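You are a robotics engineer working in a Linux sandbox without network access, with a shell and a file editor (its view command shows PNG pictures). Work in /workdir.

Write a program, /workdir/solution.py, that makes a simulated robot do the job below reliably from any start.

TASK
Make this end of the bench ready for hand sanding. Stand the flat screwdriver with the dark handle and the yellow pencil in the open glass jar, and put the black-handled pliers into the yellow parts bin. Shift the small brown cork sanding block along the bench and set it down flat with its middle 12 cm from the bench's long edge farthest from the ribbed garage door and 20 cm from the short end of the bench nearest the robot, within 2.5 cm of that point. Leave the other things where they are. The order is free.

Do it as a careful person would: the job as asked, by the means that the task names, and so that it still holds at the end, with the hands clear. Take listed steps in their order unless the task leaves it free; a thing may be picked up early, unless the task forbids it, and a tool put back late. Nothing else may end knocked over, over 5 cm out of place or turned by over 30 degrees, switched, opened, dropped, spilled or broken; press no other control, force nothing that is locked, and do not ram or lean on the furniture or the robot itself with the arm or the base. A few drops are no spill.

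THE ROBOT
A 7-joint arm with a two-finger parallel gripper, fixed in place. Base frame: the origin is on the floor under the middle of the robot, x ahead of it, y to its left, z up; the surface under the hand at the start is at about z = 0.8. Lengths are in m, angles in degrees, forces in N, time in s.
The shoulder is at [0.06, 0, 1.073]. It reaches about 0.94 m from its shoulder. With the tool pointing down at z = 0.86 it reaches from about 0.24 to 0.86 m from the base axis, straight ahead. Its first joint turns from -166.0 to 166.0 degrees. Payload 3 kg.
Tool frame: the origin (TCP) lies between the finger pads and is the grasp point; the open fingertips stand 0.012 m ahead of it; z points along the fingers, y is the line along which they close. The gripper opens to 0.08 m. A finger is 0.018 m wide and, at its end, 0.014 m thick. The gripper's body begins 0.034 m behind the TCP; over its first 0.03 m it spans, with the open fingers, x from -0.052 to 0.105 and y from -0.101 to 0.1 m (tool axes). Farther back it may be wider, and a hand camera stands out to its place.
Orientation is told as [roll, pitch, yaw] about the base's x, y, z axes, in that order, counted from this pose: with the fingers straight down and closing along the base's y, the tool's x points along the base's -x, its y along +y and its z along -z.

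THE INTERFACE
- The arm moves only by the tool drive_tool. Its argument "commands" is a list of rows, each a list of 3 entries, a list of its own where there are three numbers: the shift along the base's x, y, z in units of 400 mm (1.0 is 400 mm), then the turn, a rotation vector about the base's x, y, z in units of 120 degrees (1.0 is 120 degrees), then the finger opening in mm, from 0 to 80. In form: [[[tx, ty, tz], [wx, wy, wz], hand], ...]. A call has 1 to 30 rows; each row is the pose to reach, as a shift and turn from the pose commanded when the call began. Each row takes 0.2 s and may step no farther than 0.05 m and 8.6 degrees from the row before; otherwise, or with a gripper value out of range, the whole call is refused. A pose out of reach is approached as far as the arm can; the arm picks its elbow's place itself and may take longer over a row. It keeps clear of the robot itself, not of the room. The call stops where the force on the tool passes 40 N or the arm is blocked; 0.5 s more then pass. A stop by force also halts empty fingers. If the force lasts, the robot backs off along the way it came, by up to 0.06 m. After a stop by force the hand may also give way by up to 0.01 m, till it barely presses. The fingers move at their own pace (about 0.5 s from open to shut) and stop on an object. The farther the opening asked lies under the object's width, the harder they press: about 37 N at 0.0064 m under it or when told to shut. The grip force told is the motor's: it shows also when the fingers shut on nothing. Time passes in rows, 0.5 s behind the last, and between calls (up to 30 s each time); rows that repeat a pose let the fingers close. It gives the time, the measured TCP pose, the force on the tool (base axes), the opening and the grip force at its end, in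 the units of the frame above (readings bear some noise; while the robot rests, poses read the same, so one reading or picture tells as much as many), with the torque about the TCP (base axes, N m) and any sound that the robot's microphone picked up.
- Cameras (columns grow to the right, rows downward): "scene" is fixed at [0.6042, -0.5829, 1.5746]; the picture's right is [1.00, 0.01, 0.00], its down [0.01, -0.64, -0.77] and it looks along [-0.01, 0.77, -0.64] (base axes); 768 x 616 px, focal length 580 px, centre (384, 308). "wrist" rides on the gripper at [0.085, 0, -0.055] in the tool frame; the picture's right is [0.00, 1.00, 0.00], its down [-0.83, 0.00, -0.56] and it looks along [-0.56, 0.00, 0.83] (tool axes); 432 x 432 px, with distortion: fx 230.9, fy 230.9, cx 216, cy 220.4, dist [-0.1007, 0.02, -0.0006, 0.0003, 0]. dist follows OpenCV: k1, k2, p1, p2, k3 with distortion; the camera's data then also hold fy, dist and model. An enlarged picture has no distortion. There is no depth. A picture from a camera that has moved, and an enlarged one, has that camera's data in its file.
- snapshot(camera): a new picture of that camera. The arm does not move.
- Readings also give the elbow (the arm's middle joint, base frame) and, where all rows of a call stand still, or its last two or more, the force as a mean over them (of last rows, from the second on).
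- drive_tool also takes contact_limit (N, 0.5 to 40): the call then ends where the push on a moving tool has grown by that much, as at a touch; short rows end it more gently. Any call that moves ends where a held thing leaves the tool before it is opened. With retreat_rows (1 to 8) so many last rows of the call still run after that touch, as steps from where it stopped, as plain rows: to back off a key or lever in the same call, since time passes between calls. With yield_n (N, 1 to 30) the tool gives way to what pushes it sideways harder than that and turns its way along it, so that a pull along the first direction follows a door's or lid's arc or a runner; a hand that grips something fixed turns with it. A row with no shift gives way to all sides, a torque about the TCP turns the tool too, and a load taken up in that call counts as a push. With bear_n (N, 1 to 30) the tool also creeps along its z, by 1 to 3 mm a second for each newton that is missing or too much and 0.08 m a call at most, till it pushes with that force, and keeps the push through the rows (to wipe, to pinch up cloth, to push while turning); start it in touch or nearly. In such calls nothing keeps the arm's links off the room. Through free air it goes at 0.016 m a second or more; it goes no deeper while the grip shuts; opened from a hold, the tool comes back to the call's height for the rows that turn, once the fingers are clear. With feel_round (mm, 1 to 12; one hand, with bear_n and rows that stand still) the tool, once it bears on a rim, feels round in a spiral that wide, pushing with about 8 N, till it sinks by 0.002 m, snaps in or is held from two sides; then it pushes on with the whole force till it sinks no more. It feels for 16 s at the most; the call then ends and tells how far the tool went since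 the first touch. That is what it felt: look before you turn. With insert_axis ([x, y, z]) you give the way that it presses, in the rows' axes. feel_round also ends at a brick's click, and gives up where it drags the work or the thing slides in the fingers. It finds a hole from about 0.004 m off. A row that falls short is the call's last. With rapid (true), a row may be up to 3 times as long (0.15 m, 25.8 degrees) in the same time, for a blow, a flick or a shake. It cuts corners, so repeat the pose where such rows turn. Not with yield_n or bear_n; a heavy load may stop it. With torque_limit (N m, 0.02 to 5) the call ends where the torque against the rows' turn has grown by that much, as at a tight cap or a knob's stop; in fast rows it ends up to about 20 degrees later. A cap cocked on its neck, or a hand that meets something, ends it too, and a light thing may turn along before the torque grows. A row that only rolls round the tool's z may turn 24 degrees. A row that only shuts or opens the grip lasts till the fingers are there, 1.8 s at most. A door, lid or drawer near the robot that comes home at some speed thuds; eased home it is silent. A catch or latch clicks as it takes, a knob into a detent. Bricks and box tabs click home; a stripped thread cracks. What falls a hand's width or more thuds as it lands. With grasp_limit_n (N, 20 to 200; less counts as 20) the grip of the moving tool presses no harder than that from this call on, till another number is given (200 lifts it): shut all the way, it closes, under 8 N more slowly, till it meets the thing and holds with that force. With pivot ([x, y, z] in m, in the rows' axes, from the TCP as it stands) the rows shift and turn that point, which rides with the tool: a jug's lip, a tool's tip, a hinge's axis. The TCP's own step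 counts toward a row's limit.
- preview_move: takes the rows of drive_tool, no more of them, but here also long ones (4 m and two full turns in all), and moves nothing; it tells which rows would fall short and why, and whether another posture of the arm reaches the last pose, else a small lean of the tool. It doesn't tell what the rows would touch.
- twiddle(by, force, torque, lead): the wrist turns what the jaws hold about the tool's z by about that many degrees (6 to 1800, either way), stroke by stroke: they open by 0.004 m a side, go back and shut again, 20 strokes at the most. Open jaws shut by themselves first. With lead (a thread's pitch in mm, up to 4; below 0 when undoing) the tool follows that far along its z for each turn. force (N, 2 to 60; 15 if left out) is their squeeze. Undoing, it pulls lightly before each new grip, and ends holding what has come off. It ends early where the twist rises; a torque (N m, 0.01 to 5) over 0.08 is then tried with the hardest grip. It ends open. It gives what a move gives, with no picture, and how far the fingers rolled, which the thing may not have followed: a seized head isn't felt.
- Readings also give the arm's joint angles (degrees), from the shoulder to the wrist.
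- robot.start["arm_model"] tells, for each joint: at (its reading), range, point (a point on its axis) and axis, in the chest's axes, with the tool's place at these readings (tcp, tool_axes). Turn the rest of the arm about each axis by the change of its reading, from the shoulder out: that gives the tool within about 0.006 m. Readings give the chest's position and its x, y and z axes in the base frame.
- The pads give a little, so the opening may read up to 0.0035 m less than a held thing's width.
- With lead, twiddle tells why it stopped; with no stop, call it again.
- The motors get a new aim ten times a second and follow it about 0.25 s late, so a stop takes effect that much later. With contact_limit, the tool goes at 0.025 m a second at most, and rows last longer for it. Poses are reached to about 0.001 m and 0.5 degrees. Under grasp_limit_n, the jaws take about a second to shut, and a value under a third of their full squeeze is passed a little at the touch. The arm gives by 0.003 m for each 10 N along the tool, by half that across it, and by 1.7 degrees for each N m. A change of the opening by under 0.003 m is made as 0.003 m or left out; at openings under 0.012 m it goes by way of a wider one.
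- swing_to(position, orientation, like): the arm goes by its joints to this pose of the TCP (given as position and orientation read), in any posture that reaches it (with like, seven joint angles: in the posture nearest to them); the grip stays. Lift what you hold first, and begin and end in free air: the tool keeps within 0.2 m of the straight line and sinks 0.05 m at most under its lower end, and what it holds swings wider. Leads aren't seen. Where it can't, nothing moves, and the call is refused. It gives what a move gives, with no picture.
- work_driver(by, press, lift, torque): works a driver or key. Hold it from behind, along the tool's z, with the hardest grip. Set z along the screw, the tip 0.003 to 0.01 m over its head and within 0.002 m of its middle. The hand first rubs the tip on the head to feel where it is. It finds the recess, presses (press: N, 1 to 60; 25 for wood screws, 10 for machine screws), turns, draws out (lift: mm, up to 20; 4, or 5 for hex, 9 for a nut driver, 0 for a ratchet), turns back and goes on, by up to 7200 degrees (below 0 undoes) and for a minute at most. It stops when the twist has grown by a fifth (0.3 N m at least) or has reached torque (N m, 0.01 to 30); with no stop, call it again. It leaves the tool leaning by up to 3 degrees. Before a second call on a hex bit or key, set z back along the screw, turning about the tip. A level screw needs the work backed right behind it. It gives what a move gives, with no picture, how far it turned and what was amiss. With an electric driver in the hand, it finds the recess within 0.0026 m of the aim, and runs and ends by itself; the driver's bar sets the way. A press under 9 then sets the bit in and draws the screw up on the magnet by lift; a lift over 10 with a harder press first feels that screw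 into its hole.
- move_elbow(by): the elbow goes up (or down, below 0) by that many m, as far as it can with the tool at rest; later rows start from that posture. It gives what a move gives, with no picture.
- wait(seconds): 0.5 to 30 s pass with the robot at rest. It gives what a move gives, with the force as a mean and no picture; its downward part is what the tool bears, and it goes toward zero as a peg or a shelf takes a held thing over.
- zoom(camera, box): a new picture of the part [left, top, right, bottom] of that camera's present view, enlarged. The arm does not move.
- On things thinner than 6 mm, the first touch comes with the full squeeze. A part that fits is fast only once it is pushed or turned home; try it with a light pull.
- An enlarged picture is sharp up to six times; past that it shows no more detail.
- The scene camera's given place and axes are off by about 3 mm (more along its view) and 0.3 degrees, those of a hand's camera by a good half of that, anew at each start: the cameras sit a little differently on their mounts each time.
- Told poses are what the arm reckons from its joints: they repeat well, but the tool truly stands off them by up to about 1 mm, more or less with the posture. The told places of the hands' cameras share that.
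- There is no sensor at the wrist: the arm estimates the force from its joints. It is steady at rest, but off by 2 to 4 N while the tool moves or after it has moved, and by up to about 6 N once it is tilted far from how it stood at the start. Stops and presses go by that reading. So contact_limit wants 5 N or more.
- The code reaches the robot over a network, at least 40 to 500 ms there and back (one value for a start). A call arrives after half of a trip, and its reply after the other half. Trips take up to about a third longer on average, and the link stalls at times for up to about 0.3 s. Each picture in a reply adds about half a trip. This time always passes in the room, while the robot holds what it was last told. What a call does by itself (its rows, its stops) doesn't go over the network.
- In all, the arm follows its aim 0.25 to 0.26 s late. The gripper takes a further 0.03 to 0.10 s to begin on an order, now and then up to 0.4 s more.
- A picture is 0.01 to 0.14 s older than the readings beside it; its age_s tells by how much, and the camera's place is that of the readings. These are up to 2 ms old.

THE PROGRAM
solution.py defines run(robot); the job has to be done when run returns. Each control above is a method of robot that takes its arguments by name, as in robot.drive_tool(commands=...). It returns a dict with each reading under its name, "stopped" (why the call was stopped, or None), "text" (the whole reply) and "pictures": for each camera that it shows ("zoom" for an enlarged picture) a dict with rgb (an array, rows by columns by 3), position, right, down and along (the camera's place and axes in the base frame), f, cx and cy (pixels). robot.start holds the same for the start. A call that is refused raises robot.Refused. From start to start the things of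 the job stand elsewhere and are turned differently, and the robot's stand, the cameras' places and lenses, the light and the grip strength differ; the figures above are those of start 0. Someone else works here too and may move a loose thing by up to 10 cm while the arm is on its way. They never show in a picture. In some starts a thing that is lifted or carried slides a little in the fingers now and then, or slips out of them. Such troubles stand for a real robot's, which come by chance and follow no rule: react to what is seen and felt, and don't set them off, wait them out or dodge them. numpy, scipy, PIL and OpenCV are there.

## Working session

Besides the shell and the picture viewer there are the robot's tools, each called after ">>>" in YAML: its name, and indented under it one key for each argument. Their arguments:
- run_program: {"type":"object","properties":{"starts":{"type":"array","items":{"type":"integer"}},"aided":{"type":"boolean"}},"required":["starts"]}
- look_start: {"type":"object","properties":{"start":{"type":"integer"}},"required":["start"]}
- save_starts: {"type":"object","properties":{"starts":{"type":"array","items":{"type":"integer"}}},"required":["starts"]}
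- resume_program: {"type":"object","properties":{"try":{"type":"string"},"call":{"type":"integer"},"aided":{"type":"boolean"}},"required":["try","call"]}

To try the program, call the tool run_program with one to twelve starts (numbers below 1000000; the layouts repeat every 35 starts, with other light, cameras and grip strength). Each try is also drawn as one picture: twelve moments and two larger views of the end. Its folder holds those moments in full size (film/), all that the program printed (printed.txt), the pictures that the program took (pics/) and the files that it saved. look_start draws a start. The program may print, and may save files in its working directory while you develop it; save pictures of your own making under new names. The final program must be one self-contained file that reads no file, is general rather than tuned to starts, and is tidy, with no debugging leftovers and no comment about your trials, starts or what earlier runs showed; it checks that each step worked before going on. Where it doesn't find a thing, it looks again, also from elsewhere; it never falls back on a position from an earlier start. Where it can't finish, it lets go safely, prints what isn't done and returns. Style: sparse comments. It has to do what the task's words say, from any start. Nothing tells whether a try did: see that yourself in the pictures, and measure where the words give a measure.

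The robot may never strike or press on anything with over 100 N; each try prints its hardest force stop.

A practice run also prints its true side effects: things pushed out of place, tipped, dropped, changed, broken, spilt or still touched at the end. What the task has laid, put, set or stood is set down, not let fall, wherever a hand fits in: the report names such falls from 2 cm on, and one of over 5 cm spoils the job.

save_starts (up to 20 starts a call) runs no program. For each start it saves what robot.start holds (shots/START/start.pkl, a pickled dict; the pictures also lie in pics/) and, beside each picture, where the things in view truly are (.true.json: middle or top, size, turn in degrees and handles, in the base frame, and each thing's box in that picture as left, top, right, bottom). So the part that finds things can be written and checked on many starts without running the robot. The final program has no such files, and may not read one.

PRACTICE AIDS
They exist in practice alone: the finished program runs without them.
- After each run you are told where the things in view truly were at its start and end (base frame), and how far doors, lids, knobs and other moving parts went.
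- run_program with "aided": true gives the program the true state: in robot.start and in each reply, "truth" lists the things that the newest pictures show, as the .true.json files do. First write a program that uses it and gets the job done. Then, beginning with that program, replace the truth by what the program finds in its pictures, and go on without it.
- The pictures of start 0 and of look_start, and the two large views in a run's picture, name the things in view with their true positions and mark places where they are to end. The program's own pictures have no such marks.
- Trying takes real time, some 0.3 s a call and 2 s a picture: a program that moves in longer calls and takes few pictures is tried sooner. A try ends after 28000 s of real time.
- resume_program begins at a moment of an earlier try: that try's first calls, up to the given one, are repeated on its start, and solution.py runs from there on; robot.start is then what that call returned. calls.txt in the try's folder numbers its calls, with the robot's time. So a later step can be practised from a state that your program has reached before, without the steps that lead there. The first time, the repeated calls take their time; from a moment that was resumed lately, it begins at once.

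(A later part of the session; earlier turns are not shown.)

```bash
        """Carrying a thing level to one of the places: cost, hold and place."""
        if take_cost is None:
            take_cost = self.taking(name, options) + 15 * np.abs(options[:, 0, 3]) + 0.5 * np.abs(options[:, 0, 2])
        terrain = self.terrain(name)
        best = (np.inf, None, None)
        for k in np.argsort(take_cost):
            if not len(places) or take_cost[k] + np.min(place_cost) >= best[0] - 0.05:
                break
            total = take_cost[k] + place_cost + self.reaching(name, places @ options[k], terrain)
            best = min(best, (total.min(), options[k], places[np.argmin(total)]), key=lambda plan: plan[0])
        return best

    def for_tool(self, name, spare, may_move):
        """The hold to take a tool by, and the place to lay it first if it cannot go straight in."""
        options = END_HOLDS[name]
        put = np.array([self.putting(name, hold)[0] for hold in options])
        direct = put + self.taking(name, options)
        plan = (direct.min(), options[np.argmin(direct)], None)
        if may_move and direct.min() > put.min() + 3:
            places = self.free_places(name, [spare, self.things[name][:3, 3]])
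            terrain = self.terrain(name)
            cost = np.min([put[k] + self.reaching(name, places @ options[k], terrain) for k in np.argsort(put)[:3]], 0)
            cost += 3 * np.linalg.norm(places[:, :3, 3] - spare, axis=1) + self.crowding(name, places, terrain)
            few = np.argsort(cost)[:120]
            staged = self.laying(name, LEVEL_HOLDS[name], places[few], cost[few] + 1.5)
            plan = min(plan, staged, key=lambda plan: plan[0])
        if np.isinf(plan[0]):
            raise Trouble(f"found no way to bring the {name} into the {CONTAINERS[name]}")
        return plan[1:]

    def crowding(self, name, places, terrain):
        return 1.0 * (terrain.gap(shift(z=0.0015 - resting(name)[2, 3]) @ places,
                                  body_points(name, 0.035) * [1, 1, 0]) < 0)

    def block_places(self, goal):
        """Poses of the block with its middle on the goal, and a slight preference for lying along the bench."""
        angle = np.radians(np.arange(0, 360, 15))
        places = flat(*goal[:2], heading(self.bench) + angle)
        free = self.terrain("block").gap(shift(z=0.001) @ places, body_points("block")) > 0
        return places[free], 0.3 * np.abs(np.sin(angle[free]))

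    def viewpoint(self, spot, roll):
        """A tool pose from which the wrist camera looks down on a spot."""
        lean, spin, distance = combos(np.radians(span(-20, 50, 10)), roll + np.radians(span(-40, 40, 20)), (0.42, 0.48))
        poses = (shift(*spot) @ turn("z", self.kinematics.bearing(spot)) @ turn("y", -lean) @ turn("z", spin)
                 @ shift(z=distance) @ turn("y", np.radians(15)) @ frame(TOOL_DOWN, 0) @ shift(*-CAMERA[:3, 3]))
        cost = self.kinematics.solve(poses)[1] + 3 * lean ** 2 + 0.5 * (spin - roll) ** 2
        cost += 20 * np.maximum(0, 0.3 - np.linalg.norm(poses[:, :2, 3] - self.kinematics.shoulder[:2], axis=1))
        cost[apply(poses, HAND_BODY)[..., 2].min(1) < BENCH_Z + 0.26] = np.inf
        return poses[np.argmin(cost)] if np.isfinite(cost.min()) else None

    def route(self, start, joints, goal, points):
        """Poses straight up from the start and across, at travel height, to above the goal."""
        canopy = self.canopy()

        def lifted(poses, seeds):
            poses = shift(z=np.maximum(0, -canopy.gap(poses, points))) @ poses
            q, cost = self.kinematics.solve(poses, seeds)
            return shift(z=np.maximum(0, -0.015 - canopy.clearance(self.kinematics.links(q)))) @ poses, q, cost

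        ends, q, _ = lifted(np.array([start, goal]), np.vstack([joints, self.kinematics.solve(goal[None])[0]]))
        t = np.linspace(0, 1, int(np.abs(q[1] - q[0]).max() / 0.12 + apart(*ends)[0] / 0.08) + 2)[:, None]
        seeds = q[0] + t * (q[1] - q[0])
        swung = self.kinematics.forward(seeds)[0]
        swung[[0, -1]] = ends
        straight = swung.copy()
        straight[:, :3, 3] = ends[0, :3, 3] + t * (ends[1, :3, 3] - ends[0, :3, 3])
        offset = straight[:, :2, 3] - self.kinematics.shoulder[:2]
        radius = np.linalg.norm(offset, axis=1, keepdims=True)
        straight[:, :2, 3] += unit(offset) * np.maximum(0, min(radius[0, 0], radius[-1, 0], 0.38) - radius)
        path, _, cost = lifted(straight, seeds)
        if np.isinf(cost[1:-1]).any():
            path = lifted(swung, seeds)[0]
        heights = path[:, 2, 3].copy()
        path[1:-1, 2, 3] = ndimage.maximum_filter1d(heights, 3)[1:-1]
        return path, q[1]
EOF
cat > src/h_job.py <<'EOF'


# ---------------------------------------------------------------- the job

class Eyes:
    def __init__(self, robot, arm):
        self.robot, self.arm = robot, arm
        self.cameras = {"scene": Camera(1.0), "wrist": Camera(0.6)}
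        self.scene = self.snapshot("scene")

    def view(self, camera, picture):
        """A picture with the robot itself blanked out."""
        view, arm = View(picture, self.cameras[camera]), self.arm
        solids = [apply(arm.pose, part) for part in fingers(arm.opening) + [PALM]]
        if camera == "scene":
            solids += arm.kinematics.solids(arm.joints) + [apply(arm.pose, part) for part in FITTINGS]
        view.hide(solids, 3)
        return view

    def snapshot(self, camera):
        return self.view(camera, self.robot.snapshot(camera=camera)["pictures"][camera])

    def zoom(self, centre, radius):
        pixels = self.scene.project(np.vstack([centre + radius * circle(12), centre + 0.16 * UP]))
        low, high = (np.nan_to_num(bound(pixels, 0)).clip(0, self.scene.size) for bound in (np.min, np.max))
        size = self.scene.size * np.clip(((high - low) / self.scene.size).max(), 0.2, 1)
        low = np.clip((low + high - size) / 2, 0, self.scene.size - size)
        reply = self.robot.zoom(camera="scene", box=[int(value) for value in (*low, *(low + size))])
        return self.view("scene", reply["pictures"]["zoom"])

    def look(self, centre, radius=0.24):
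        return [self.snapshot("wrist"), self.zoom(centre, radius)]


class Job:
    def __init__(self, robot):
        self.robot = robot
        self.arm = Arm(robot)
        self.eyes = Eyes(robot, self.arm)
        self.planner = Planner(self.arm.kinematics)
        self.things = self.planner.things
        self.goal = None
        self.held = None
        self.done = set()
        self.surveys = 0

    # -- moving

    def check_hold(self):
        if self.held:
            name = self.held[0]
            low, high = HELD_WIDTHS[name]
            if not low < self.arm.opening < high:
                self.held = None
                raise Trouble(f"the {name} is not between the fingers")

    def move(self, poses, **options):
        stopped = self.arm.follow(poses, **options)
        self.check_hold()
        return stopped

    def route(self, goal):
        points = loaded_hand(*self.held) if self.held else hand_points(0.08)
        return self.planner.route(self.arm.aim, self.arm.joints, goal, points)

    def rise(self):
        top = self.route(self.arm.aim)[0][0]
        if top[2, 3] > self.arm.aim[2, 3] + 0.002:
            self.move([blend(self.arm.aim, top, min(1, 0.02 / (top[2, 3] - self.arm.aim[2, 3])))], step=0.007)
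            self.move([top], step=0.025)

    def travel(self, goal):
        """Go up, and across to above the goal."""
        self.rise()
        path, joints = self.route(goal)
        stopped = self.move(path)
        if stopped == FELL_SHORT:
            self.move([shift(z=0.06) @ self.arm.aim])
            stopped = self.arm.swing(shift(z=0.06) @ path[-1], joints)
            if stopped is None or stopped == FELL_SHORT:
                stopped = self.move(path[-1:])
        if stopped:
            self.planner.failures.append(goal)
            raise Trouble(f"the hand did not get to its place: {stopped}")

    def lower(self, goal, slack=0.0):
        """Go down by touch, at most to the slack under the goal; gives the height above it at which the hand is."""
        start = max(self.arm.aim[2, 3] - goal[2, 3], 0)
        stopped = self.move([shift(z=start) @ goal, shift(z=min(start, 0.012)) @ goal], contact_limit=8)
        if not stopped:
            stopped = self.move([shift(z=-slack) @ goal], step=0.0015, contact_limit=6)
        if stopped and np.linalg.norm(self.arm.pose[:2, 3] - goal[:2, 3]) > 0.006:
            return np.inf
        return self.arm.pose[2, 3] - goal[2, 3]

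    # -- looking

    def tour(self, bench):
        """Pictures of this end of the bench from four places; each tour has places of its own."""
        wobble = 0.05 * circle(5)[2 * self.surveys % 5] * (self.surveys > 0)
        spots = apply(bench, np.array([(0.17, 0.2, 0), (0.17, -0.18, 0), (0.5, -0.18, 0), (0.5, 0.2, 0)]) + wobble)
        bearings = self.arm.kinematics.bearing(spots)
        way = 1 if self.arm.kinematics.bearing(self.arm.pose[:3, 3]) < bearings.mean() else -1
        spots = spots[np.argsort(way * bearings)]
        rolls = np.radians([-50, 10, 70, 130])[::(-1) ** self.surveys]
        self.surveys += 1
        views = []
        for k, (spot, roll) in enumerate(zip(spots, rolls)):
            pose = self.planner.viewpoint(spot, roll)
            if pose is not None:
                with contextlib.suppress(Trouble):
                    self.travel(pose)
            views += self.eyes.look(spots[(k + 2) % 4], 0.26)
        return views

    def measure_bench(self):
        views = [self.eyes.scene, self.eyes.snapshot("wrist")]
        bench = find_bench(views)
        for _ in range(3):
            views = views[:2] + views[2:][-8:] + self.tour(bench)
            before, bench = bench, find_bench(views)
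            side = door_side(views, bench)
            if side and apart(before, bench)[0] < 0.1:
                break
        if not side:
            raise Trouble("could not make out the garage door")
        calibrate(views, bench)
        self.planner.bench = bench = fit_bench(views, bench)
        self.goal = apply(bench, [(GOAL_FROM_END, -side * (BENCH_WIDTH / 2 - GOAL_FROM_EDGE), 0)])[0]
        return views

    def survey(self):
        """Find everything that stands or lies on this end of the bench."""
        self.arm.grip = 0.08
        views = self.measure_bench() if self.goal is None else self.tour(self.planner.bench)
        grid = Grid(self.planner.bench, (0, 0.9), (-BENCH_WIDTH / 2, BENCH_WIDTH / 2), 0.002)
        bare = bare_bench(views, grid)
        learn_colours(views, grid, bare)
        for name in PARTS:
            if name in TOOLS and name in self.done:
                continue
            pose, likeness = Finder(name, views, self.things).search(self.planner.bench, (-0.08, 0.85), (-0.5, 0.5))
            note(name, pose, likeness)
            if likeness > CONVINCING[name]:
                self.things[name] = pose
            elif name in TOOLS or name == "block":
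                self.things.pop(name, None)
        self.planner.mark_clutter(grid, bare)
        return views

    def refresh(self, views, needed):
        """Bring the things near the hand up to date; gives how far the farthest has moved."""
        moved = 0.0
        for name in PARTS:
            known = self.things.get(name)
            if known is None or (name != needed and apart(known, self.arm.pose)[0] > 0.45):
                continue
            finder = Finder(name, views, self.things)
            before, sight = finder.likeness(known), finder.in_sight(known)
            if name != needed and (before > CONVINCING[name] or sight < 0.3):
                continue
            pose, likeness = finder.fit(known)
            if likeness < 1.7 * CONVINCING[name]:
                far, far_likeness = finder.search(flat(*known[:2, 3]), (-0.22, 0.22), (-0.22, 0.22), 2)
                if far_likeness > likeness + 0.08 and apart(far, known)[0] < 0.16:
                    pose, likeness = far, far_likeness
            note(name, pose, likeness, before, sight)
            if likeness > max(CONVINCING[name], before + 0.05):
                if name in SYMMETRIC and name != "pencil" and pose[:3, 0] @ known[:3, 0] < 0:
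                    pose = pose @ turn("z", np.pi)
                self.things[name] = pose
                ends = [(0, 0, 0)] if name == "jar" else [(-0.07, 0, 0), (0.07, 0, 0)]
                moved = max(moved, np.linalg.norm(apply(pose, ends) - apply(known, ends), axis=1).max())
            elif name == needed and sight > 0.4 and max(likeness, before) < 0.6 * CONVINCING[name]:
                raise Trouble(f"the {name} is not where it was")
        return moved

    def recheck_hold(self, views):
        name, hold = self.held
        self.held = (name, Finder(name, views, {}).in_hand(self.arm.pose, hold))
        note_hold(name, hold, self.held[1])
        ends = [(-0.07, 0, 0), (0.07, 0, 0)]
        return np.linalg.norm(apply(np.linalg.inv(hold), ends) - apply(np.linalg.inv(self.held[1]), ends), axis=1).max()

    # -- handling

    def take(self, name, choose):
        """Pick a thing up; choose gives a hold and a place for it, and is asked again whenever things have moved."""
        self.arm.grip = OPEN_TO_TAKE[name]
        for _ in range(4):
            hold, place = choose()
            self.travel(self.things[name] @ hold)
            if self.approach(name, hold):
                break
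        else:
            raise Trouble(f"could not get the fingers round the {name}")
        self.arm.set_grip(0)
        self.held = (name, np.linalg.inv(self.things[name]) @ self.arm.pose)
        del self.things[name]
        self.check_hold()
        self.rise()
        return place

    def approach(self, name, hold):
        """Go down to a hold in stages, looking before each; False if the plan no longer fits."""
        by_touch = name in ("pencil", "pliers")
        for height in (0.06, 0.0):
            if self.refresh(self.eyes.look(self.things[name][:3, 3]), name) > 0.008:
                return False
            goal = self.things[name] @ hold
            if height:
                left = self.arm.follow([shift(z=self.arm.aim[2, 3] - goal[2, 3]) @ goal, shift(z=height) @ goal],
                                       contact_limit=8) and np.inf
            else:
                left = self.lower(goal, 0.005 * by_touch)
            if left and left > 0.004:
                if self.refresh(self.eyes.look(self.things[name][:3, 3]), name) < 0.008:
                    self.planner.failures.append(goal)
                return False
        if by_touch:
            self.move([shift(z=max(0.0008, -0.002 - left)) @ self.arm.pose])
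        return self.refresh([self.eyes.snapshot("wrist")], name) < 0.008

    def let_go(self, opening):
        self.held = None
        self.arm.set_grip(opening)
        self.rise()

    def hover(self, plan, needed):
        """Bring the held thing above the pose that plan gives, until a fresh look finds nothing changed."""
        for _ in range(4):
            goal = plan()
            self.travel(goal[0])
            views = self.eyes.look(np.r_[goal[0][:2, 3], BENCH_Z + 0.08])
            if max(self.refresh(views, needed), self.recheck_hold(views)) < 0.003:
                break
        else:
            goal = plan()
            self.travel(goal[0])
        return goal

    def lay(self, places, costs):
        """Set the held thing down level at the best of the places."""
        name = self.held[0]

        def plan():
            cost, hold, place = self.planner.laying(name, self.held[1][None], *places_now(), np.zeros(1))
            if np.isinf(cost):
                raise Trouble(f"found no room to set the {name} down")
            return place @ hold, place

        def places_now():
            free = self.planner.terrain().gap(shift(z=0.002) @ places, body_points(name)) > -0.002
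            return places[free], costs[free]

        goal, place = self.hover(plan, None)
        if self.lower(goal, 0.008) > 0.015:
            self.planner.failures.append(goal)
            raise Trouble(f"the {name} met something on its way down")
        self.things[name] = place
        self.let_go(OPEN_TO_TAKE[name])
        self.refresh(self.eyes.look(place[:3, 3]), name)

    def put_in(self):
        """Stand the held tool on the floor of its container and let go."""
        name = self.held[0]
        container = CONTAINERS[name]

        def plan():
            cost, pose, gap = self.planner.putting(name, self.held[1])
            if np.isinf(cost):
                raise Trouble(f"the {name} cannot be brought into the {container} as it is held")
            return pose, gap

        for attempt in range(3):
            goal, gap = self.hover(plan, container)
            left = self.lower(goal, max(0, OVERTRAVEL[container] - gap))
            note_text(f"put {name}: gap {gap:.3f} left {left:.3f}")
            if left < 0.015 + 0.012 * attempt:
                break
            self.planner.failures.append(goal)
        else:
            raise Trouble(f"the {name} did not go down into the {container}")
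        if container == "jar":
            self.planner.standing[name] = np.linalg.inv(self.things["jar"]) @ self.arm.pose @ np.linalg.inv(self.held[1])
        self.let_go(OPEN_TO_LEAVE[name])

    def is_inside(self, name, views):
        container = self.things[CONTAINERS[name]]
        if CONTAINERS[name] == "bin":
            share = max(dark_share(view, container) for view in views if view.distortion is not None)
            note_text(f"dark share {share:.3f}")
            return share > 0.03
        pose, likeness = Finder(name, views, {}).in_jar(container)
        note(name + " in jar", pose, likeness)
        if likeness > 0.2:
            self.planner.standing[name] = np.linalg.inv(container) @ pose
        return likeness > 0.2

    def confirm(self, name):
        """Look for a tool in its container, from other places if need be."""
        spot = self.things[CONTAINERS[name]][:3, 3]
        for roll in (None, 0, 1.6):
            pose = None if roll is None else self.planner.viewpoint(spot, roll)
            if pose is not None:
                self.travel(pose)
            views = self.eyes.look(spot + 0.05 * UP, 0.16)
            self.refresh(views, None)
            if self.is_inside(name, views):
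                return
        self.planner.standing.pop(name, None)
        raise Trouble(f"cannot see the {name} in the {CONTAINERS[name]}")

    def stow(self, name):
        for may_move in (True, True, False):
            place = self.take(name, lambda: self.planner.for_tool(name, self.goal, may_move))
            if place is None:
                break
            self.lay(place[None], np.zeros(1))
        self.put_in()
        self.confirm(name)

    def block_error(self):
        return np.linalg.norm((self.things["block"][:3, 3] - self.goal)[:2])

    def shift_block(self):
        def choose():
            cost, hold, place = self.planner.laying("block", LEVEL_HOLDS["block"], *self.planner.block_places(self.goal))
            if np.isinf(cost):
                raise Trouble("found no way to bring the block to its place")
            return hold, place

        for _ in range(3):
            if self.block_error() < 0.012:
                return
            self.take("block", choose)
            self.lay(*self.planner.block_places(self.goal))
        if self.block_error() > 0.02:
            raise Trouble("the block is not at its place")

    def put_aside(self):
        """Get rid of whatever is in the hand, on bare bench."""
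        if self.held:
            name, hold = self.held
            places = self.planner.free_places(name, [self.goal, self.arm.pose[:3, 3]])
            costs = 5 * np.linalg.norm(places[:, :3, 3] - self.goal, axis=1)
            with contextlib.suppress(Trouble):
                self.lay(places, costs)
        if not self.held:
            self.arm.set_grip(min(0.08, max(self.arm.grip, self.arm.opening + 0.012)))
        with contextlib.suppress(Trouble):
            self.rise()

    def run(self):
        steps = ["pencil", "screwdriver", "pliers", "block"]
        tries = dict.fromkeys(steps, 0)
        stale = True
        while steps := [name for name in steps if name not in self.done and tries[name] < 5]:
            name = min(steps, key=lambda name: tries[name] // 2 + 1.5 * (name == "block"))
            tries[name] += 1
            try:
                if stale:
                    views = self.survey()
                    stale = False
                    if name in TOOLS and name not in self.things and tries[name] > 1 and self.is_inside(name, views):
                        self.done.add(name)
                        continue
                for thing in (name, CONTAINERS.get(name, name)):
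                    if thing not in self.things:
                        raise Trouble(f"cannot find the {thing}")
                if name == "block":
                    self.shift_block()
                else:
                    self.stow(name)
                self.done.add(name)
            except Trouble as trouble:
                print(f"{name}: {trouble}")
                self.put_aside()
                stale = True
        for name in tries:
            if name not in self.done:
                print(f"Not done: the {name}.")


def run(robot):
    Job(robot).run()
EOF
python - <<'EOF'
s=open('/workdir/src/b_arm.py').read()
s=s.replace('"the arm fell short"','FELL_SHORT').replace("class Kinematics:",'FELL_SHORT = "the arm fell short"\n\n\nclass Kinematics:')
open('/workdir/src/b_arm.py','w').write(s)
s=open('/workdir/src/a_head.py').read()
s=s.replace("import cv2\n","import contextlib\n\nimport cv2\n")
open('/workdir/src/a_head.py','w').write(s)
EOF
cat > dev/spy.py <<'EOF'


import pickle, time, traceback
TN={'pencil':'pencil','screwdriver':'flat screwdriver','pliers':'pliers','block':'sanding block','jar':'brush jar','bin':'parts bin','sander':'sheet sander'}
OUT=[]; SPY=None; PICS=[]
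def log(*a): OUT.append(' '.join(str(x) for x in a))
def note(name,pose,*sc):
    w=SPY and SPY.t.get(TN.get(name.split()[0])); e=''
    if w: e='err '+str(((pose[:2,3]-w['centre'][:2])*1000).round())
    log('   see',name,pose[:3,3].round(3),round(float(np.degrees(heading(pose)))),e,np.round(sc,2))
def note_hold(name,a,b):
    f=lambda h:f"{(np.linalg.inv(h)[:3,3]*1000).round()} {np.degrees(np.arctan2(h[0,2],h[0,0])):.0f}"
    log('   hold',name,f(a),'->',f(b))
def note_text(t): log('  ',t)
class Spy:
    def __init__(s,r): s.r=r; s.start=r.start; s.Refused=r.Refused; s.t={x['name']:x for x in r.start.get('truth',[])}; s.n=0; s.job=None
    def __getattr__(s,k):
        def f(**a):
            o=getattr(s.r,k)(**a); s.n+=1; held=s.job and s.job.held and s.job.held[0]
            for x in o.get('truth',[]):
                old=s.t.get(x['name'])
                if old and 'centre' in x and x['name']!=TN.get(held) and np.linalg.norm(np.subtract(old['centre'],x['centre']))>.003: log('   MOVED',x['name'],old['centre'],x['centre'],old.get('yaw'),x.get('yaw'),'tilt',x.get('tilt'))
                s.t[x['name']]=x
            if o.get('pictures') and s.job:
                arm=s.job.arm
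                PICS.append(dict(n=s.n,cam=a['camera'],pic=list(o['pictures'].values())[0],pose=arm.pose,q=arm.joints,opening=arm.opening,truth=dict(s.t),things=dict(s.job.things),held=s.job.held))
            if k in('snapshot','zoom'): return o
            if 'position' in o:
                w=s.t.get(TN.get(held)); m=''
                if w:
                    R=Rotation.from_euler('xyz',o['orientation'],degrees=True).as_matrix()@TOOL_DOWN
                    m=f"{held} t{w['tilt']} inhand {(R.T@(np.array(w['centre'])-o['position'])*1000).round(0)}"
                log(s.n,k[:5],o['time'],np.round(o['position'],3).tolist(),'q',np.round(o['joint angles']).astype(int).tolist(),'F',o['wrist_force'][2],'op',o['opening'],m,(o['stopped'] or '')[:90],o.get('sound') or '')
            return o
        return f
def run(robot):
    global SPY
    t0=time.process_time(); SPY=Spy(robot); job=Job(SPY); SPY.job=job
    import builtins
    def p(*a): log('PRINT',*a); builtins.print(*a)
    globals()['print']=p
    for m in ('take','put_in','lay','confirm','survey','put_aside'):
        def wrap(m=m,f=getattr(job,m)):
            def g(*a): log('==',m,*[x for x in a if isinstance(x,str)],f'cpu {time.process_time()-t0:.0f}'); return f(*a)
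            return g
        setattr(job,m,wrap())
    try: job.run()
    except Exception: log(traceback.format_exc()); raise
    finally:
        log('goal',job.goal,'cpu',round(time.process_time()-t0))
        open('log.txt','w').write('\n'.join(OUT))
        for x in PICS: x['pic']=dict(x['pic'],rgb=cv2.imencode('.png',x['pic']['rgb'])[1])
        pickle.dump(dict(pics=PICS,bench=job.planner.bench,cams={k:(c.error,c.bench_colour) for k,c in job.eyes.cameras.items()},start={k:v for k,v in robot.start.items() if k!='pictures'}),open('pics.pkl','wb'))
EOF
cat > dev/t_plan.py <<'EOF'
from lib import *
import time,sys
for s in range(int(sys.argv[1]),35,int(sys.argv[2])):
    d,t=load(s); K=Kinematics(d); pl=Planner(K); pl.things.update(truth_things(t,bench(t))); pl.bench=true_bench(t); o=f'{s:2d} '; t0=time.time()
    goal=apply(pl.bench,[(.2,.3,0)])[0]
    for name in ('pencil','screwdriver','pliers'):
        try:
            h,place=pl.for_tool(name,goal,True); st=''
            if place is not None:
                pl.things[name]=place; h,place=pl.for_tool(name,goal,True); st='STAGE' if place is None else 'STAGE AGAIN'
            c,p,g=pl.putting(name,h)
            o+=f'| {name[:4]} {st} {c:.1f}+{pl.taking(name,h[None])[0]:.1f} s{h[0,3]*1000:.0f} t{np.degrees(np.arcsin(h[0,2])):.0f}{"F" if h[0,0]>0 else "B"} gap{g*1000:.0f}'
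            if name!='pliers': pl.standing[name]=np.linalg.inv(pl.things['jar'])@p@np.linalg.inv(h)
        except Trouble as e: o+=f'| {name} FAIL'
        pl.things.pop(name)
    c,h,p=pl.laying('block',LEVEL_HOLDS['block'],*pl.block_places(goal))
    print(o,'| block',round(c,1),f'{time.time()-t0:.0f}s',flush=True)
EOF
cd dev; export OMP_NUM_THREADS=1 OPENBLAS_NUM_THREADS=1; (python t_plan.py 0 2 > o0.txt 2>&1 & python t_plan.py 1 2 > o1.txt 2>&1; wait); sort -n o0.txt o1.txt
```

```text
 0 | penc STAGE 1.4+0.0 s-61 t45F gap4| scre  1.5+0.1 s-76 t18F gap0| pliers FAIL | block 0.1 7s
 1 | penc STAGE 1.4+0.1 s-61 t45F gap4| scre  1.5+0.0 s-75 t3F gap0| plie STAGE 29.1+0.0 s-70 t30B gap32 | block 0.2 9s
 2 | penc STAGE 1.4+0.1 s-61 t45F gap4| scre  1.1+0.0 s-77 t33F gap0| plie STAGE 8.0+0.1 s-69 t15B gap0 | block 0.2 11s
 3 | penc STAGE 1.4+0.1 s-61 t45F gap4| scre  1.2+0.2 s-77 t33F gap0| plie  10.1+0.0 s-68 t0F gap0 | block 0.3 8s
 4 | penc STAGE 1.8+0.1 s-61 t45F gap5| scre  1.3+0.0 s-77 t33B gap0| plie  5.9+0.0 s-70 t30B gap0 | block inf 9s
 5 | penc  4.1+0.0 s-60 t20F gap21| scre  1.2+0.0 s-77 t33F gap0| plie  7.1+0.8 s-69 t15F gap0 | block 0.1 7s
 6 | penc STAGE 4.3+0.0 s-61 t32F gap18| scre  2.8+0.0 s-75 t3F gap0| pliers FAIL | block 0.0 6s
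 7 | penc  4.0+0.0 s-60 t20F gap21| scre  1.2+0.0 s-77 t33F gap0| plie STAGE 6.1+0.0 s-70 t42F gap0 | block 0.3 8s
 8 | penc  2.7+0.0 s-61 t32F gap12| scre  1.5+0.0 s-76 t18F gap0| plie  5.9+0.0 s-70 t30F gap0 | block 0.1 7s
 9 | penc STAGE 1.4+0.1 s-61 t45F gap4| scre  1.4+0.0 s-76 t18F gap0| plie  20.2+0.0 s-68 t0B gap17 | block 0.1 7s
10 | penc STAGE 1.4+0.1 s-61 t45F gap4| scre  1.2+0.2 s-77 t33F gap0| plie  8.2+0.0 s-68 t0B gap0 | block 0.2 8s
11 | penc STAGE 1.4+0.1 s-61 t45F gap4| scre  1.2+0.1 s-76 t18F gap0| plie  5.9+0.0 s-70 t30B gap0 | block 0.1 10s
12 | penc  4.0+0.0 s-60 t20F gap21| scre  1.5+0.0 s-76 t18F gap0| plie  7.2+0.1 s-69 t15F gap0 | block 0.1 5s
13 | penc STAGE 1.4+0.1 s-61 t45F gap4| scre  1.2+0.1 s-77 t33F gap0| plie  8.1+0.0 s-68 t0F gap0 | block 0.0 10s
14 | penc STAGE 1.4+0.1 s-61 t45F gap4| scre  1.3+0.0 s-76 t18F gap0| plie  8.1+0.0 s-68 t0F gap0 | block 0.1 10s
15 | penc  4.1+0.0 s-60 t20F gap21| scre  1.4+0.0 s-77 t33F gap0| plie STAGE 8.0+0.1 s-69 t15F gap1 | block 0.2 9s
16 | penc STAGE 1.4+0.2 s-61 t45F gap4| scre  1.6+0.1 s-75 t3F gap0| pliers FAIL | block 0.3 10s
17 | penc STAGE 1.4+0.0 s-61 t45F gap4| scre  1.3+0.0 s-77 t33F gap0| plie STAGE 6.0+0.1 s-70 t42F gap0 | block 0.1 14s
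18 | penc STAGE 1.4+0.1 s-61 t45F gap4| scre  1.4+0.1 s-76 t18F gap0| plie  8.4+0.0 s-68 t0F gap0 | block 0.3 9s
19 | penc  4.0+0.0 s-60 t20F gap21| scre  1.4+0.0 s-77 t33F gap0| plie  6.4+0.0 s-70 t42F gap0 | block 0.3 6s
20 | penc STAGE 1.4+0.1 s-61 t45F gap4| scre  1.3+0.0 s-76 t18F gap0| plie  7.9+0.0 s-69 t15F gap0 | block 0.1 8s
21 | penc  2.7+0.0 s-61 t32F gap12| scre  1.4+0.0 s-76 t18F gap0| plie  8.7+0.3 s-70 t30F gap0 | block 0.3 7s
22 | penc STAGE 1.4+0.0 s-61 t45F gap4| scre  1.7+0.0 s-75 t3F gap0| plie  5.9+0.0 s-70 t42F gap0 | block 0.1 9s
23 | penc STAGE 1.4+0.1 s-61 t45F gap4| scre  1.1+0.1 s-77 t33F gap0| plie  6.3+0.0 s-70 t30B gap0 | block 0.1 8s
24 | penc  4.0+0.0 s-60 t20F gap21| scre  1.3+0.1 s-76 t18F gap0| plie  8.2+0.0 s-68 t0F gap0 | block 0.1 5s
25 | penc  2.6+0.0 s-61 t32F gap12| scre  1.4+0.0 s-77 t33F gap0| plie STAGE 8.6+0.2 s-68 t0B gap0 | block 0.1 8s
26 | penc STAGE 1.5+0.0 s-61 t45F gap4| scre  1.3+0.0 s-77 t33B gap0| pliers FAIL | block 0.2 7s
27 | penc STAGE 2.3+0.0 s-61 t45F gap8| scre  1.5+0.0 s-76 t18B gap0| plie STAGE 8.4+0.0 s-69 t15B gap0 | block 0.0 10s
28 | penc  2.9+0.0 s-61 t32F gap13| scre  1.3+0.0 s-77 t33F gap0| plie  8.8+0.0 s-70 t30F gap0 | block 0.2 5s
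29 | penc STAGE 1.6+0.1 s-61 t45F gap4| scre  1.5+0.0 s-76 t18F gap0| plie STAGE 6.0+0.1 s-70 t30F gap0 | block 0.1 11s
30 | penc  1.4+0.1 s-61 t45F gap4| scre  1.1+0.0 s-77 t33B gap0| plie  5.9+0.2 s-70 t30F gap0 | block 0.0 8s
31 | penc STAGE 2.3+0.2 s-61 t45F gap8| scre  1.5+0.0 s-76 t18B gap0| plie  6.0+0.0 s-70 t30B gap0 | block inf 9s
32 | penc  4.0+0.0 s-60 t20F gap21| scre  1.4+0.0 s-76 t18F gap0| plie STAGE 8.2+0.1 s-69 t15B gap0 | block 0.3 8s
33 | penc  5.1+0.0 s-60 t20F gap23| scre  2.0+0.0 s-76 t18B gap0| plie  5.9+0.0 s-70 t42F gap0 | block 0.4 5s
34 | penc STAGE 1.4+0.4 s-61 t45F gap4| scre  1.2+0.0 s-77 t33F gap0| plie  8.3+0.2 s-70 t30B gap0 | block 0.9 9s
```

```bash
cd /workdir && wc -l src/*.py dev/*.py && cat src/a_head.py src/b_arm.py
```

```text
    90 src/a_head.py
   139 src/b_arm.py
   126 src/c_shapes.py
   268 src/d_plan.py
   158 src/e_view.py
   151 src/f_bench.py
   210 src/g_things.py
   386 src/h_job.py
    36 dev/collect.py
    45 dev/common.py
    73 dev/exp1.py
    78 dev/exp2.py
    48 dev/lib.py
    53 dev/spy.py
     9 dev/t_b.py
    11 dev/t_c.py
    20 dev/t_col.py
    16 dev/t_d.py
    16 dev/t_ik.py
    11 dev/t_o.py
    17 dev/t_plan.py
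    16 dev/t_x.py
  1977 total
"""Tidy the end of the bench: pencil and screwdriver into the jar, pliers into the bin, cork block to its place."""
import contextlib

import cv2
import numpy as np
from scipy import ndimage, optimize, spatial
from scipy.spatial.transform import Rotation

UP = np.array([0.0, 0.0, 1.0])
TOOL_DOWN = np.diag([-1.0, 1.0, -1.0])

BENCH_Z = 0.8
BENCH_WIDTH = 0.84
GOAL_FROM_END, GOAL_FROM_EDGE = 0.20, 0.12
JAR_HEIGHT, JAR_FLOOR, JAR_MOUTH, JAR_RIM, JAR_RADIUS = 0.158, 0.007, 0.041, 0.0428, 0.048
BIN_LENGTH, BIN_WIDTH, BIN_HEIGHT, BIN_LIP, BIN_FLOOR = 0.235, 0.15, 0.125, 0.07, 0.003
BLOCK_LENGTH, BLOCK_WIDTH, BLOCK_HEIGHT = 0.11, 0.062, 0.03


class Trouble(Exception):
    """A step did not work out; the job may try it again."""


# ---------------------------------------------------------------- geometry

def turn(axis, angle):
    """Rigid transforms for turns about the x, y or z axis."""
    angle = np.asarray(angle, float)
    i, j = {"x": (1, 2), "y": (2, 0), "z": (0, 1)}[axis]
    out = np.tile(np.eye(4), angle.shape + (1, 1))
    out[..., i, i] = out[..., j, j] = np.cos(angle)
    out[..., j, i], out[..., i, j] = np.sin(angle), -np.sin(angle)
    return out


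def shift(x=0.0, y=0.0, z=0.0):
    offset = np.stack(np.broadcast_arrays(x, y, z), -1)
    out = np.tile(np.eye(4), offset.shape[:-1] + (1, 1))
    out[..., :3, 3] = offset
    return out


def frame(rotation, position):
    out = np.eye(4)
    out[:3, :3], out[:3, 3] = rotation, position
    return out


def flat(x, y, heading=0.0):
    """Frame on the bench top."""
    return shift(x, y, BENCH_Z) @ turn("z", heading)


def heading(pose):
    return np.arctan2(pose[..., 1, 0], pose[..., 0, 0])


def apply(pose, points):
    return np.asarray(points) @ np.swapaxes(pose[..., :3, :3], -1, -2) + pose[..., None, :3, 3]


def unit(v):
    return v / np.maximum(np.linalg.norm(v, axis=-1, keepdims=True), 1e-9)


def rotvec(a, b):
    """Rotation vector, in base axes, that turns pose a into pose b."""
    return Rotation.from_matrix(b[..., :3, :3] @ np.swapaxes(a[..., :3, :3], -1, -2)).as_rotvec()


def apart(a, b):
    return np.linalg.norm(b[..., :3, 3] - a[..., :3, 3], axis=-1), np.linalg.norm(rotvec(a, b), axis=-1)


def blend(a, b, t):
    return frame(Rotation.from_rotvec(t * rotvec(a, b)).as_matrix() @ a[:3, :3], (1 - t) * a[:3, 3] + t * b[:3, 3])


def combos(*values):
    return [v.ravel() for v in np.meshgrid(*values, indexing="ij")]


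def span(low, high, step):
    return np.linspace(low, high, int(np.ceil(abs(high - low) / step - 1e-6)) + 1)


def circle(count):
    angle = np.arange(count) * 2 * np.pi / count
    return np.c_[np.cos(angle), np.sin(angle), np.zeros(count)]


# ---------------------------------------------------------------- arm

FELL_SHORT = "the arm fell short"


class Kinematics:
    def __init__(self, start):
        model = start["arm_model"]
        chest = frame(np.array(start["chest axes"]).T, start["chest position"])
        self.points = apply(chest, model["point"])
        self.axes = unit(np.array(model["axis"]) @ chest[:3, :3].T)
        self.tool = chest @ frame(Rotation.from_matrix(np.array(model["tool_axes"]).T).as_matrix(), model["tcp"])
        self.at = np.radians(model["at"])
        self.low, self.high = np.radians(model["range"]).T
        self.low[3] = np.radians(44)  # the elbow stays short of full stretch
        self.shoulder = self.points[1]

    def forward(self, q):
        """Tool poses, joint points and joint axes for rows of joint angles."""
        pose = np.tile(np.eye(4), (len(q), 1, 1))
        points, axes = [], []
        for point, axis, angle in zip(self.points, self.axes, (q - self.at).T):
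            points.append(pose[:, :3, :3] @ point + pose[:, :3, 3])
            axes.append(pose[:, :3, :3] @ axis)
            step = np.tile(np.eye(4), (len(q), 1, 1))
            step[:, :3, :3] = Rotation.from_rotvec(angle[:, None] * axis).as_matrix()
            step[:, :3, 3] = point - step[:, :3, :3] @ point
            pose = pose @ step
        return pose @ self.tool, np.stack(points, 1), np.stack(axes, 1)

    def bearing(self, points):
        return np.arctan2(points[..., 1] - self.shoulder[1], points[..., 0] - self.shoulder[0])

    def solve(self, poses, seed=None):
        """Elbow-up joint angles for the poses, and how awkward each is (infinite when out of reach)."""
        if seed is None:
            bearing = self.bearing(poses[:, :3, 3] - 0.2 * poses[:, :3, 2])
            r = poses[:, :3, :3] @ TOOL_DOWN
            yaw = np.arctan2(r[:, 1, 0] - r[:, 0, 1], r[:, 0, 0] + r[:, 1, 1])
            middle = (self.low[6] + self.high[6]) / 2
            q = np.tile(np.radians([0.0, 10, 0, 105, 0, 65, 0]), (len(poses), 1))
            q[:, 0], q[:, 6] = bearing, (bearing - yaw - middle + np.pi) % (2 * np.pi) - np.pi + middle
        else:
            q = np.array(np.broadcast_to(seed, (len(poses), 7)))
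        for step in range(36):
            tool, points, axes = self.forward(q)
            error = np.c_[poses[:, :3, 3] - tool[:, :3, 3], 0.3 * rotvec(tool, poses)]
            jacobian = np.concatenate([np.cross(axes, tool[:, None, :3, 3] - points), 0.3 * axes], 2)
            ease = -q * np.array([0, 0, 0.5, 0, 0.08, 0, 0]) * (step < 26)
            error -= np.einsum("nji,nj->ni", jacobian, ease)
            normal = np.swapaxes(jacobian, 1, 2) @ jacobian + 1e-4 * np.eye(6)
            move = ease + (jacobian @ np.linalg.solve(normal, error[..., None]))[..., 0]
            q = np.clip(q + move / np.maximum(1, np.abs(move).max(1, keepdims=True) / 0.3), self.low, self.high)
        distance, angle = apart(self.forward(q)[0], poses)
        room = np.degrees(np.minimum(q - self.low, self.high - q))
        cost = (np.maximum(0, 1 - room / [25, 25, 25, 14, 25, 60, 35]) ** 2 @ [1, 1, 1, 1, 1, 3, 2]
                + 0.2 * q[:, 4] ** 2 + 0.2 * q[:, 2] ** 2)
        reached = (distance < 0.001) & (angle < 0.01) & (np.delete(room, 3, 1).min(1) > 6)
        return q, np.where(reached, cost, np.inf)

    def solids(self, q):
        """Convex hulls round the links, for blanking them out of pictures."""
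        tool, points, axes = (a[0] for a in self.forward(q[None]))
        ball = np.vstack([circle(8), circle(8)[:, [0, 2, 1]], circle(8)[:, [2, 0, 1]]])
        knots = [points[1] - 0.33 * UP, points[1], points[3], points[5], points[6], tool[:3, 3] - 0.14 * tool[:3, 2]]
        radii = (0.11, 0.115, 0.115, 0.1, 0.07, 0.055)
        return [np.vstack([knots[k] + radii[k] * ball, knots[k + 1] + radii[k + 1] * ball]) for k in range(5)]

    def links(self, q):
        """Points on the underside of the wrist and forearm."""
        _, points, axes = self.forward(q)
        elbow, wrist, side = points[:, 3], points[:, 5], axes[:, 5]
        balls = [(wrist + k * side, 0.058) for k in (-0.075, 0, 0.075)]
        balls += [(wrist + t * (elbow - wrist) + k * side, 0.05) for t in (0.25, 0.5, 0.8) for k in (-0.06, 0.06)]
        shell = np.vstack([circle(10), circle(8) * 0.7 - UP * 0.71, -UP])
        return np.concatenate([centre[:, None] + radius * shell for centre, radius in balls], 1)


class Arm:
    def __init__(self, robot):
        self.robot = robot
        self.kinematics = Kinematics(robot.start)
        self.grip = 0.08
        self.read(robot.start)

    def read(self, reply, aim=None):
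        orientation = Rotation.from_euler("xyz", reply["orientation"], degrees=True).as_matrix()
        self.pose = frame(orientation @ TOOL_DOWN, reply["position"])
        self.joints = np.radians(reply["joint angles"])
        self.opening = reply["opening"]
        self.force = np.array(reply["wrist_force"])
        self.aim = self.pose
        if aim is not None and not reply["stopped"] and self.is_at(aim):
            self.aim = aim
        return reply["stopped"]

    def is_at(self, pose):
        distance, angle = apart(self.pose, pose)
        return distance < 0.005 and angle < 0.035

    def rows(self, poses):
        return [[((p[:3, 3] - self.aim[:3, 3]) / 0.4).tolist(), (np.degrees(rotvec(self.aim, p)) / 120).tolist(),
                 float(np.clip(self.grip * 1000, 0, 80))] for p in poses]

    def follow(self, poses, step=0.035, **options):
        """Drive through the poses; gives the reason if the arm stopped early."""
        path, last = [], self.aim
        for pose in poses:
            distance, angle = apart(last, pose)
            count = int(max(distance / step, angle / np.radians(7))) + 1
            path += [blend(last, pose, (k + 1) / count) for k in range(count)]
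            last = pose
        while path:
            part = path[:30]
            part = part[:next((k for k, p in enumerate(part) if apart(self.aim, p)[1] > 2.9), 30)]
            path = path[len(part):]
            stopped = self.read(self.robot.drive_tool(commands=self.rows(part), **options), part[-1])
            if stopped:
                return stopped
            if not self.is_at(part[-1]):
                self.read(self.robot.wait(seconds=0.5), part[-1])
                if not self.is_at(part[-1]):
                    return FELL_SHORT
        return None

    def set_grip(self, opening):
        self.grip = opening
        self.follow([self.aim] * 4)

    def swing(self, pose, joints):
        angles = Rotation.from_matrix(pose[:3, :3] @ TOOL_DOWN).as_euler("xyz", degrees=True)
        try:
            reply = self.robot.swing_to(position=pose[:3, 3].tolist(), orientation=angles.tolist(),
                                        like=np.degrees(joints).tolist())
        except self.robot.Refused as refusal:
            return str(refusal)
        return self.read(reply, pose) or (None if self.is_at(pose) else FELL_SHORT)
```

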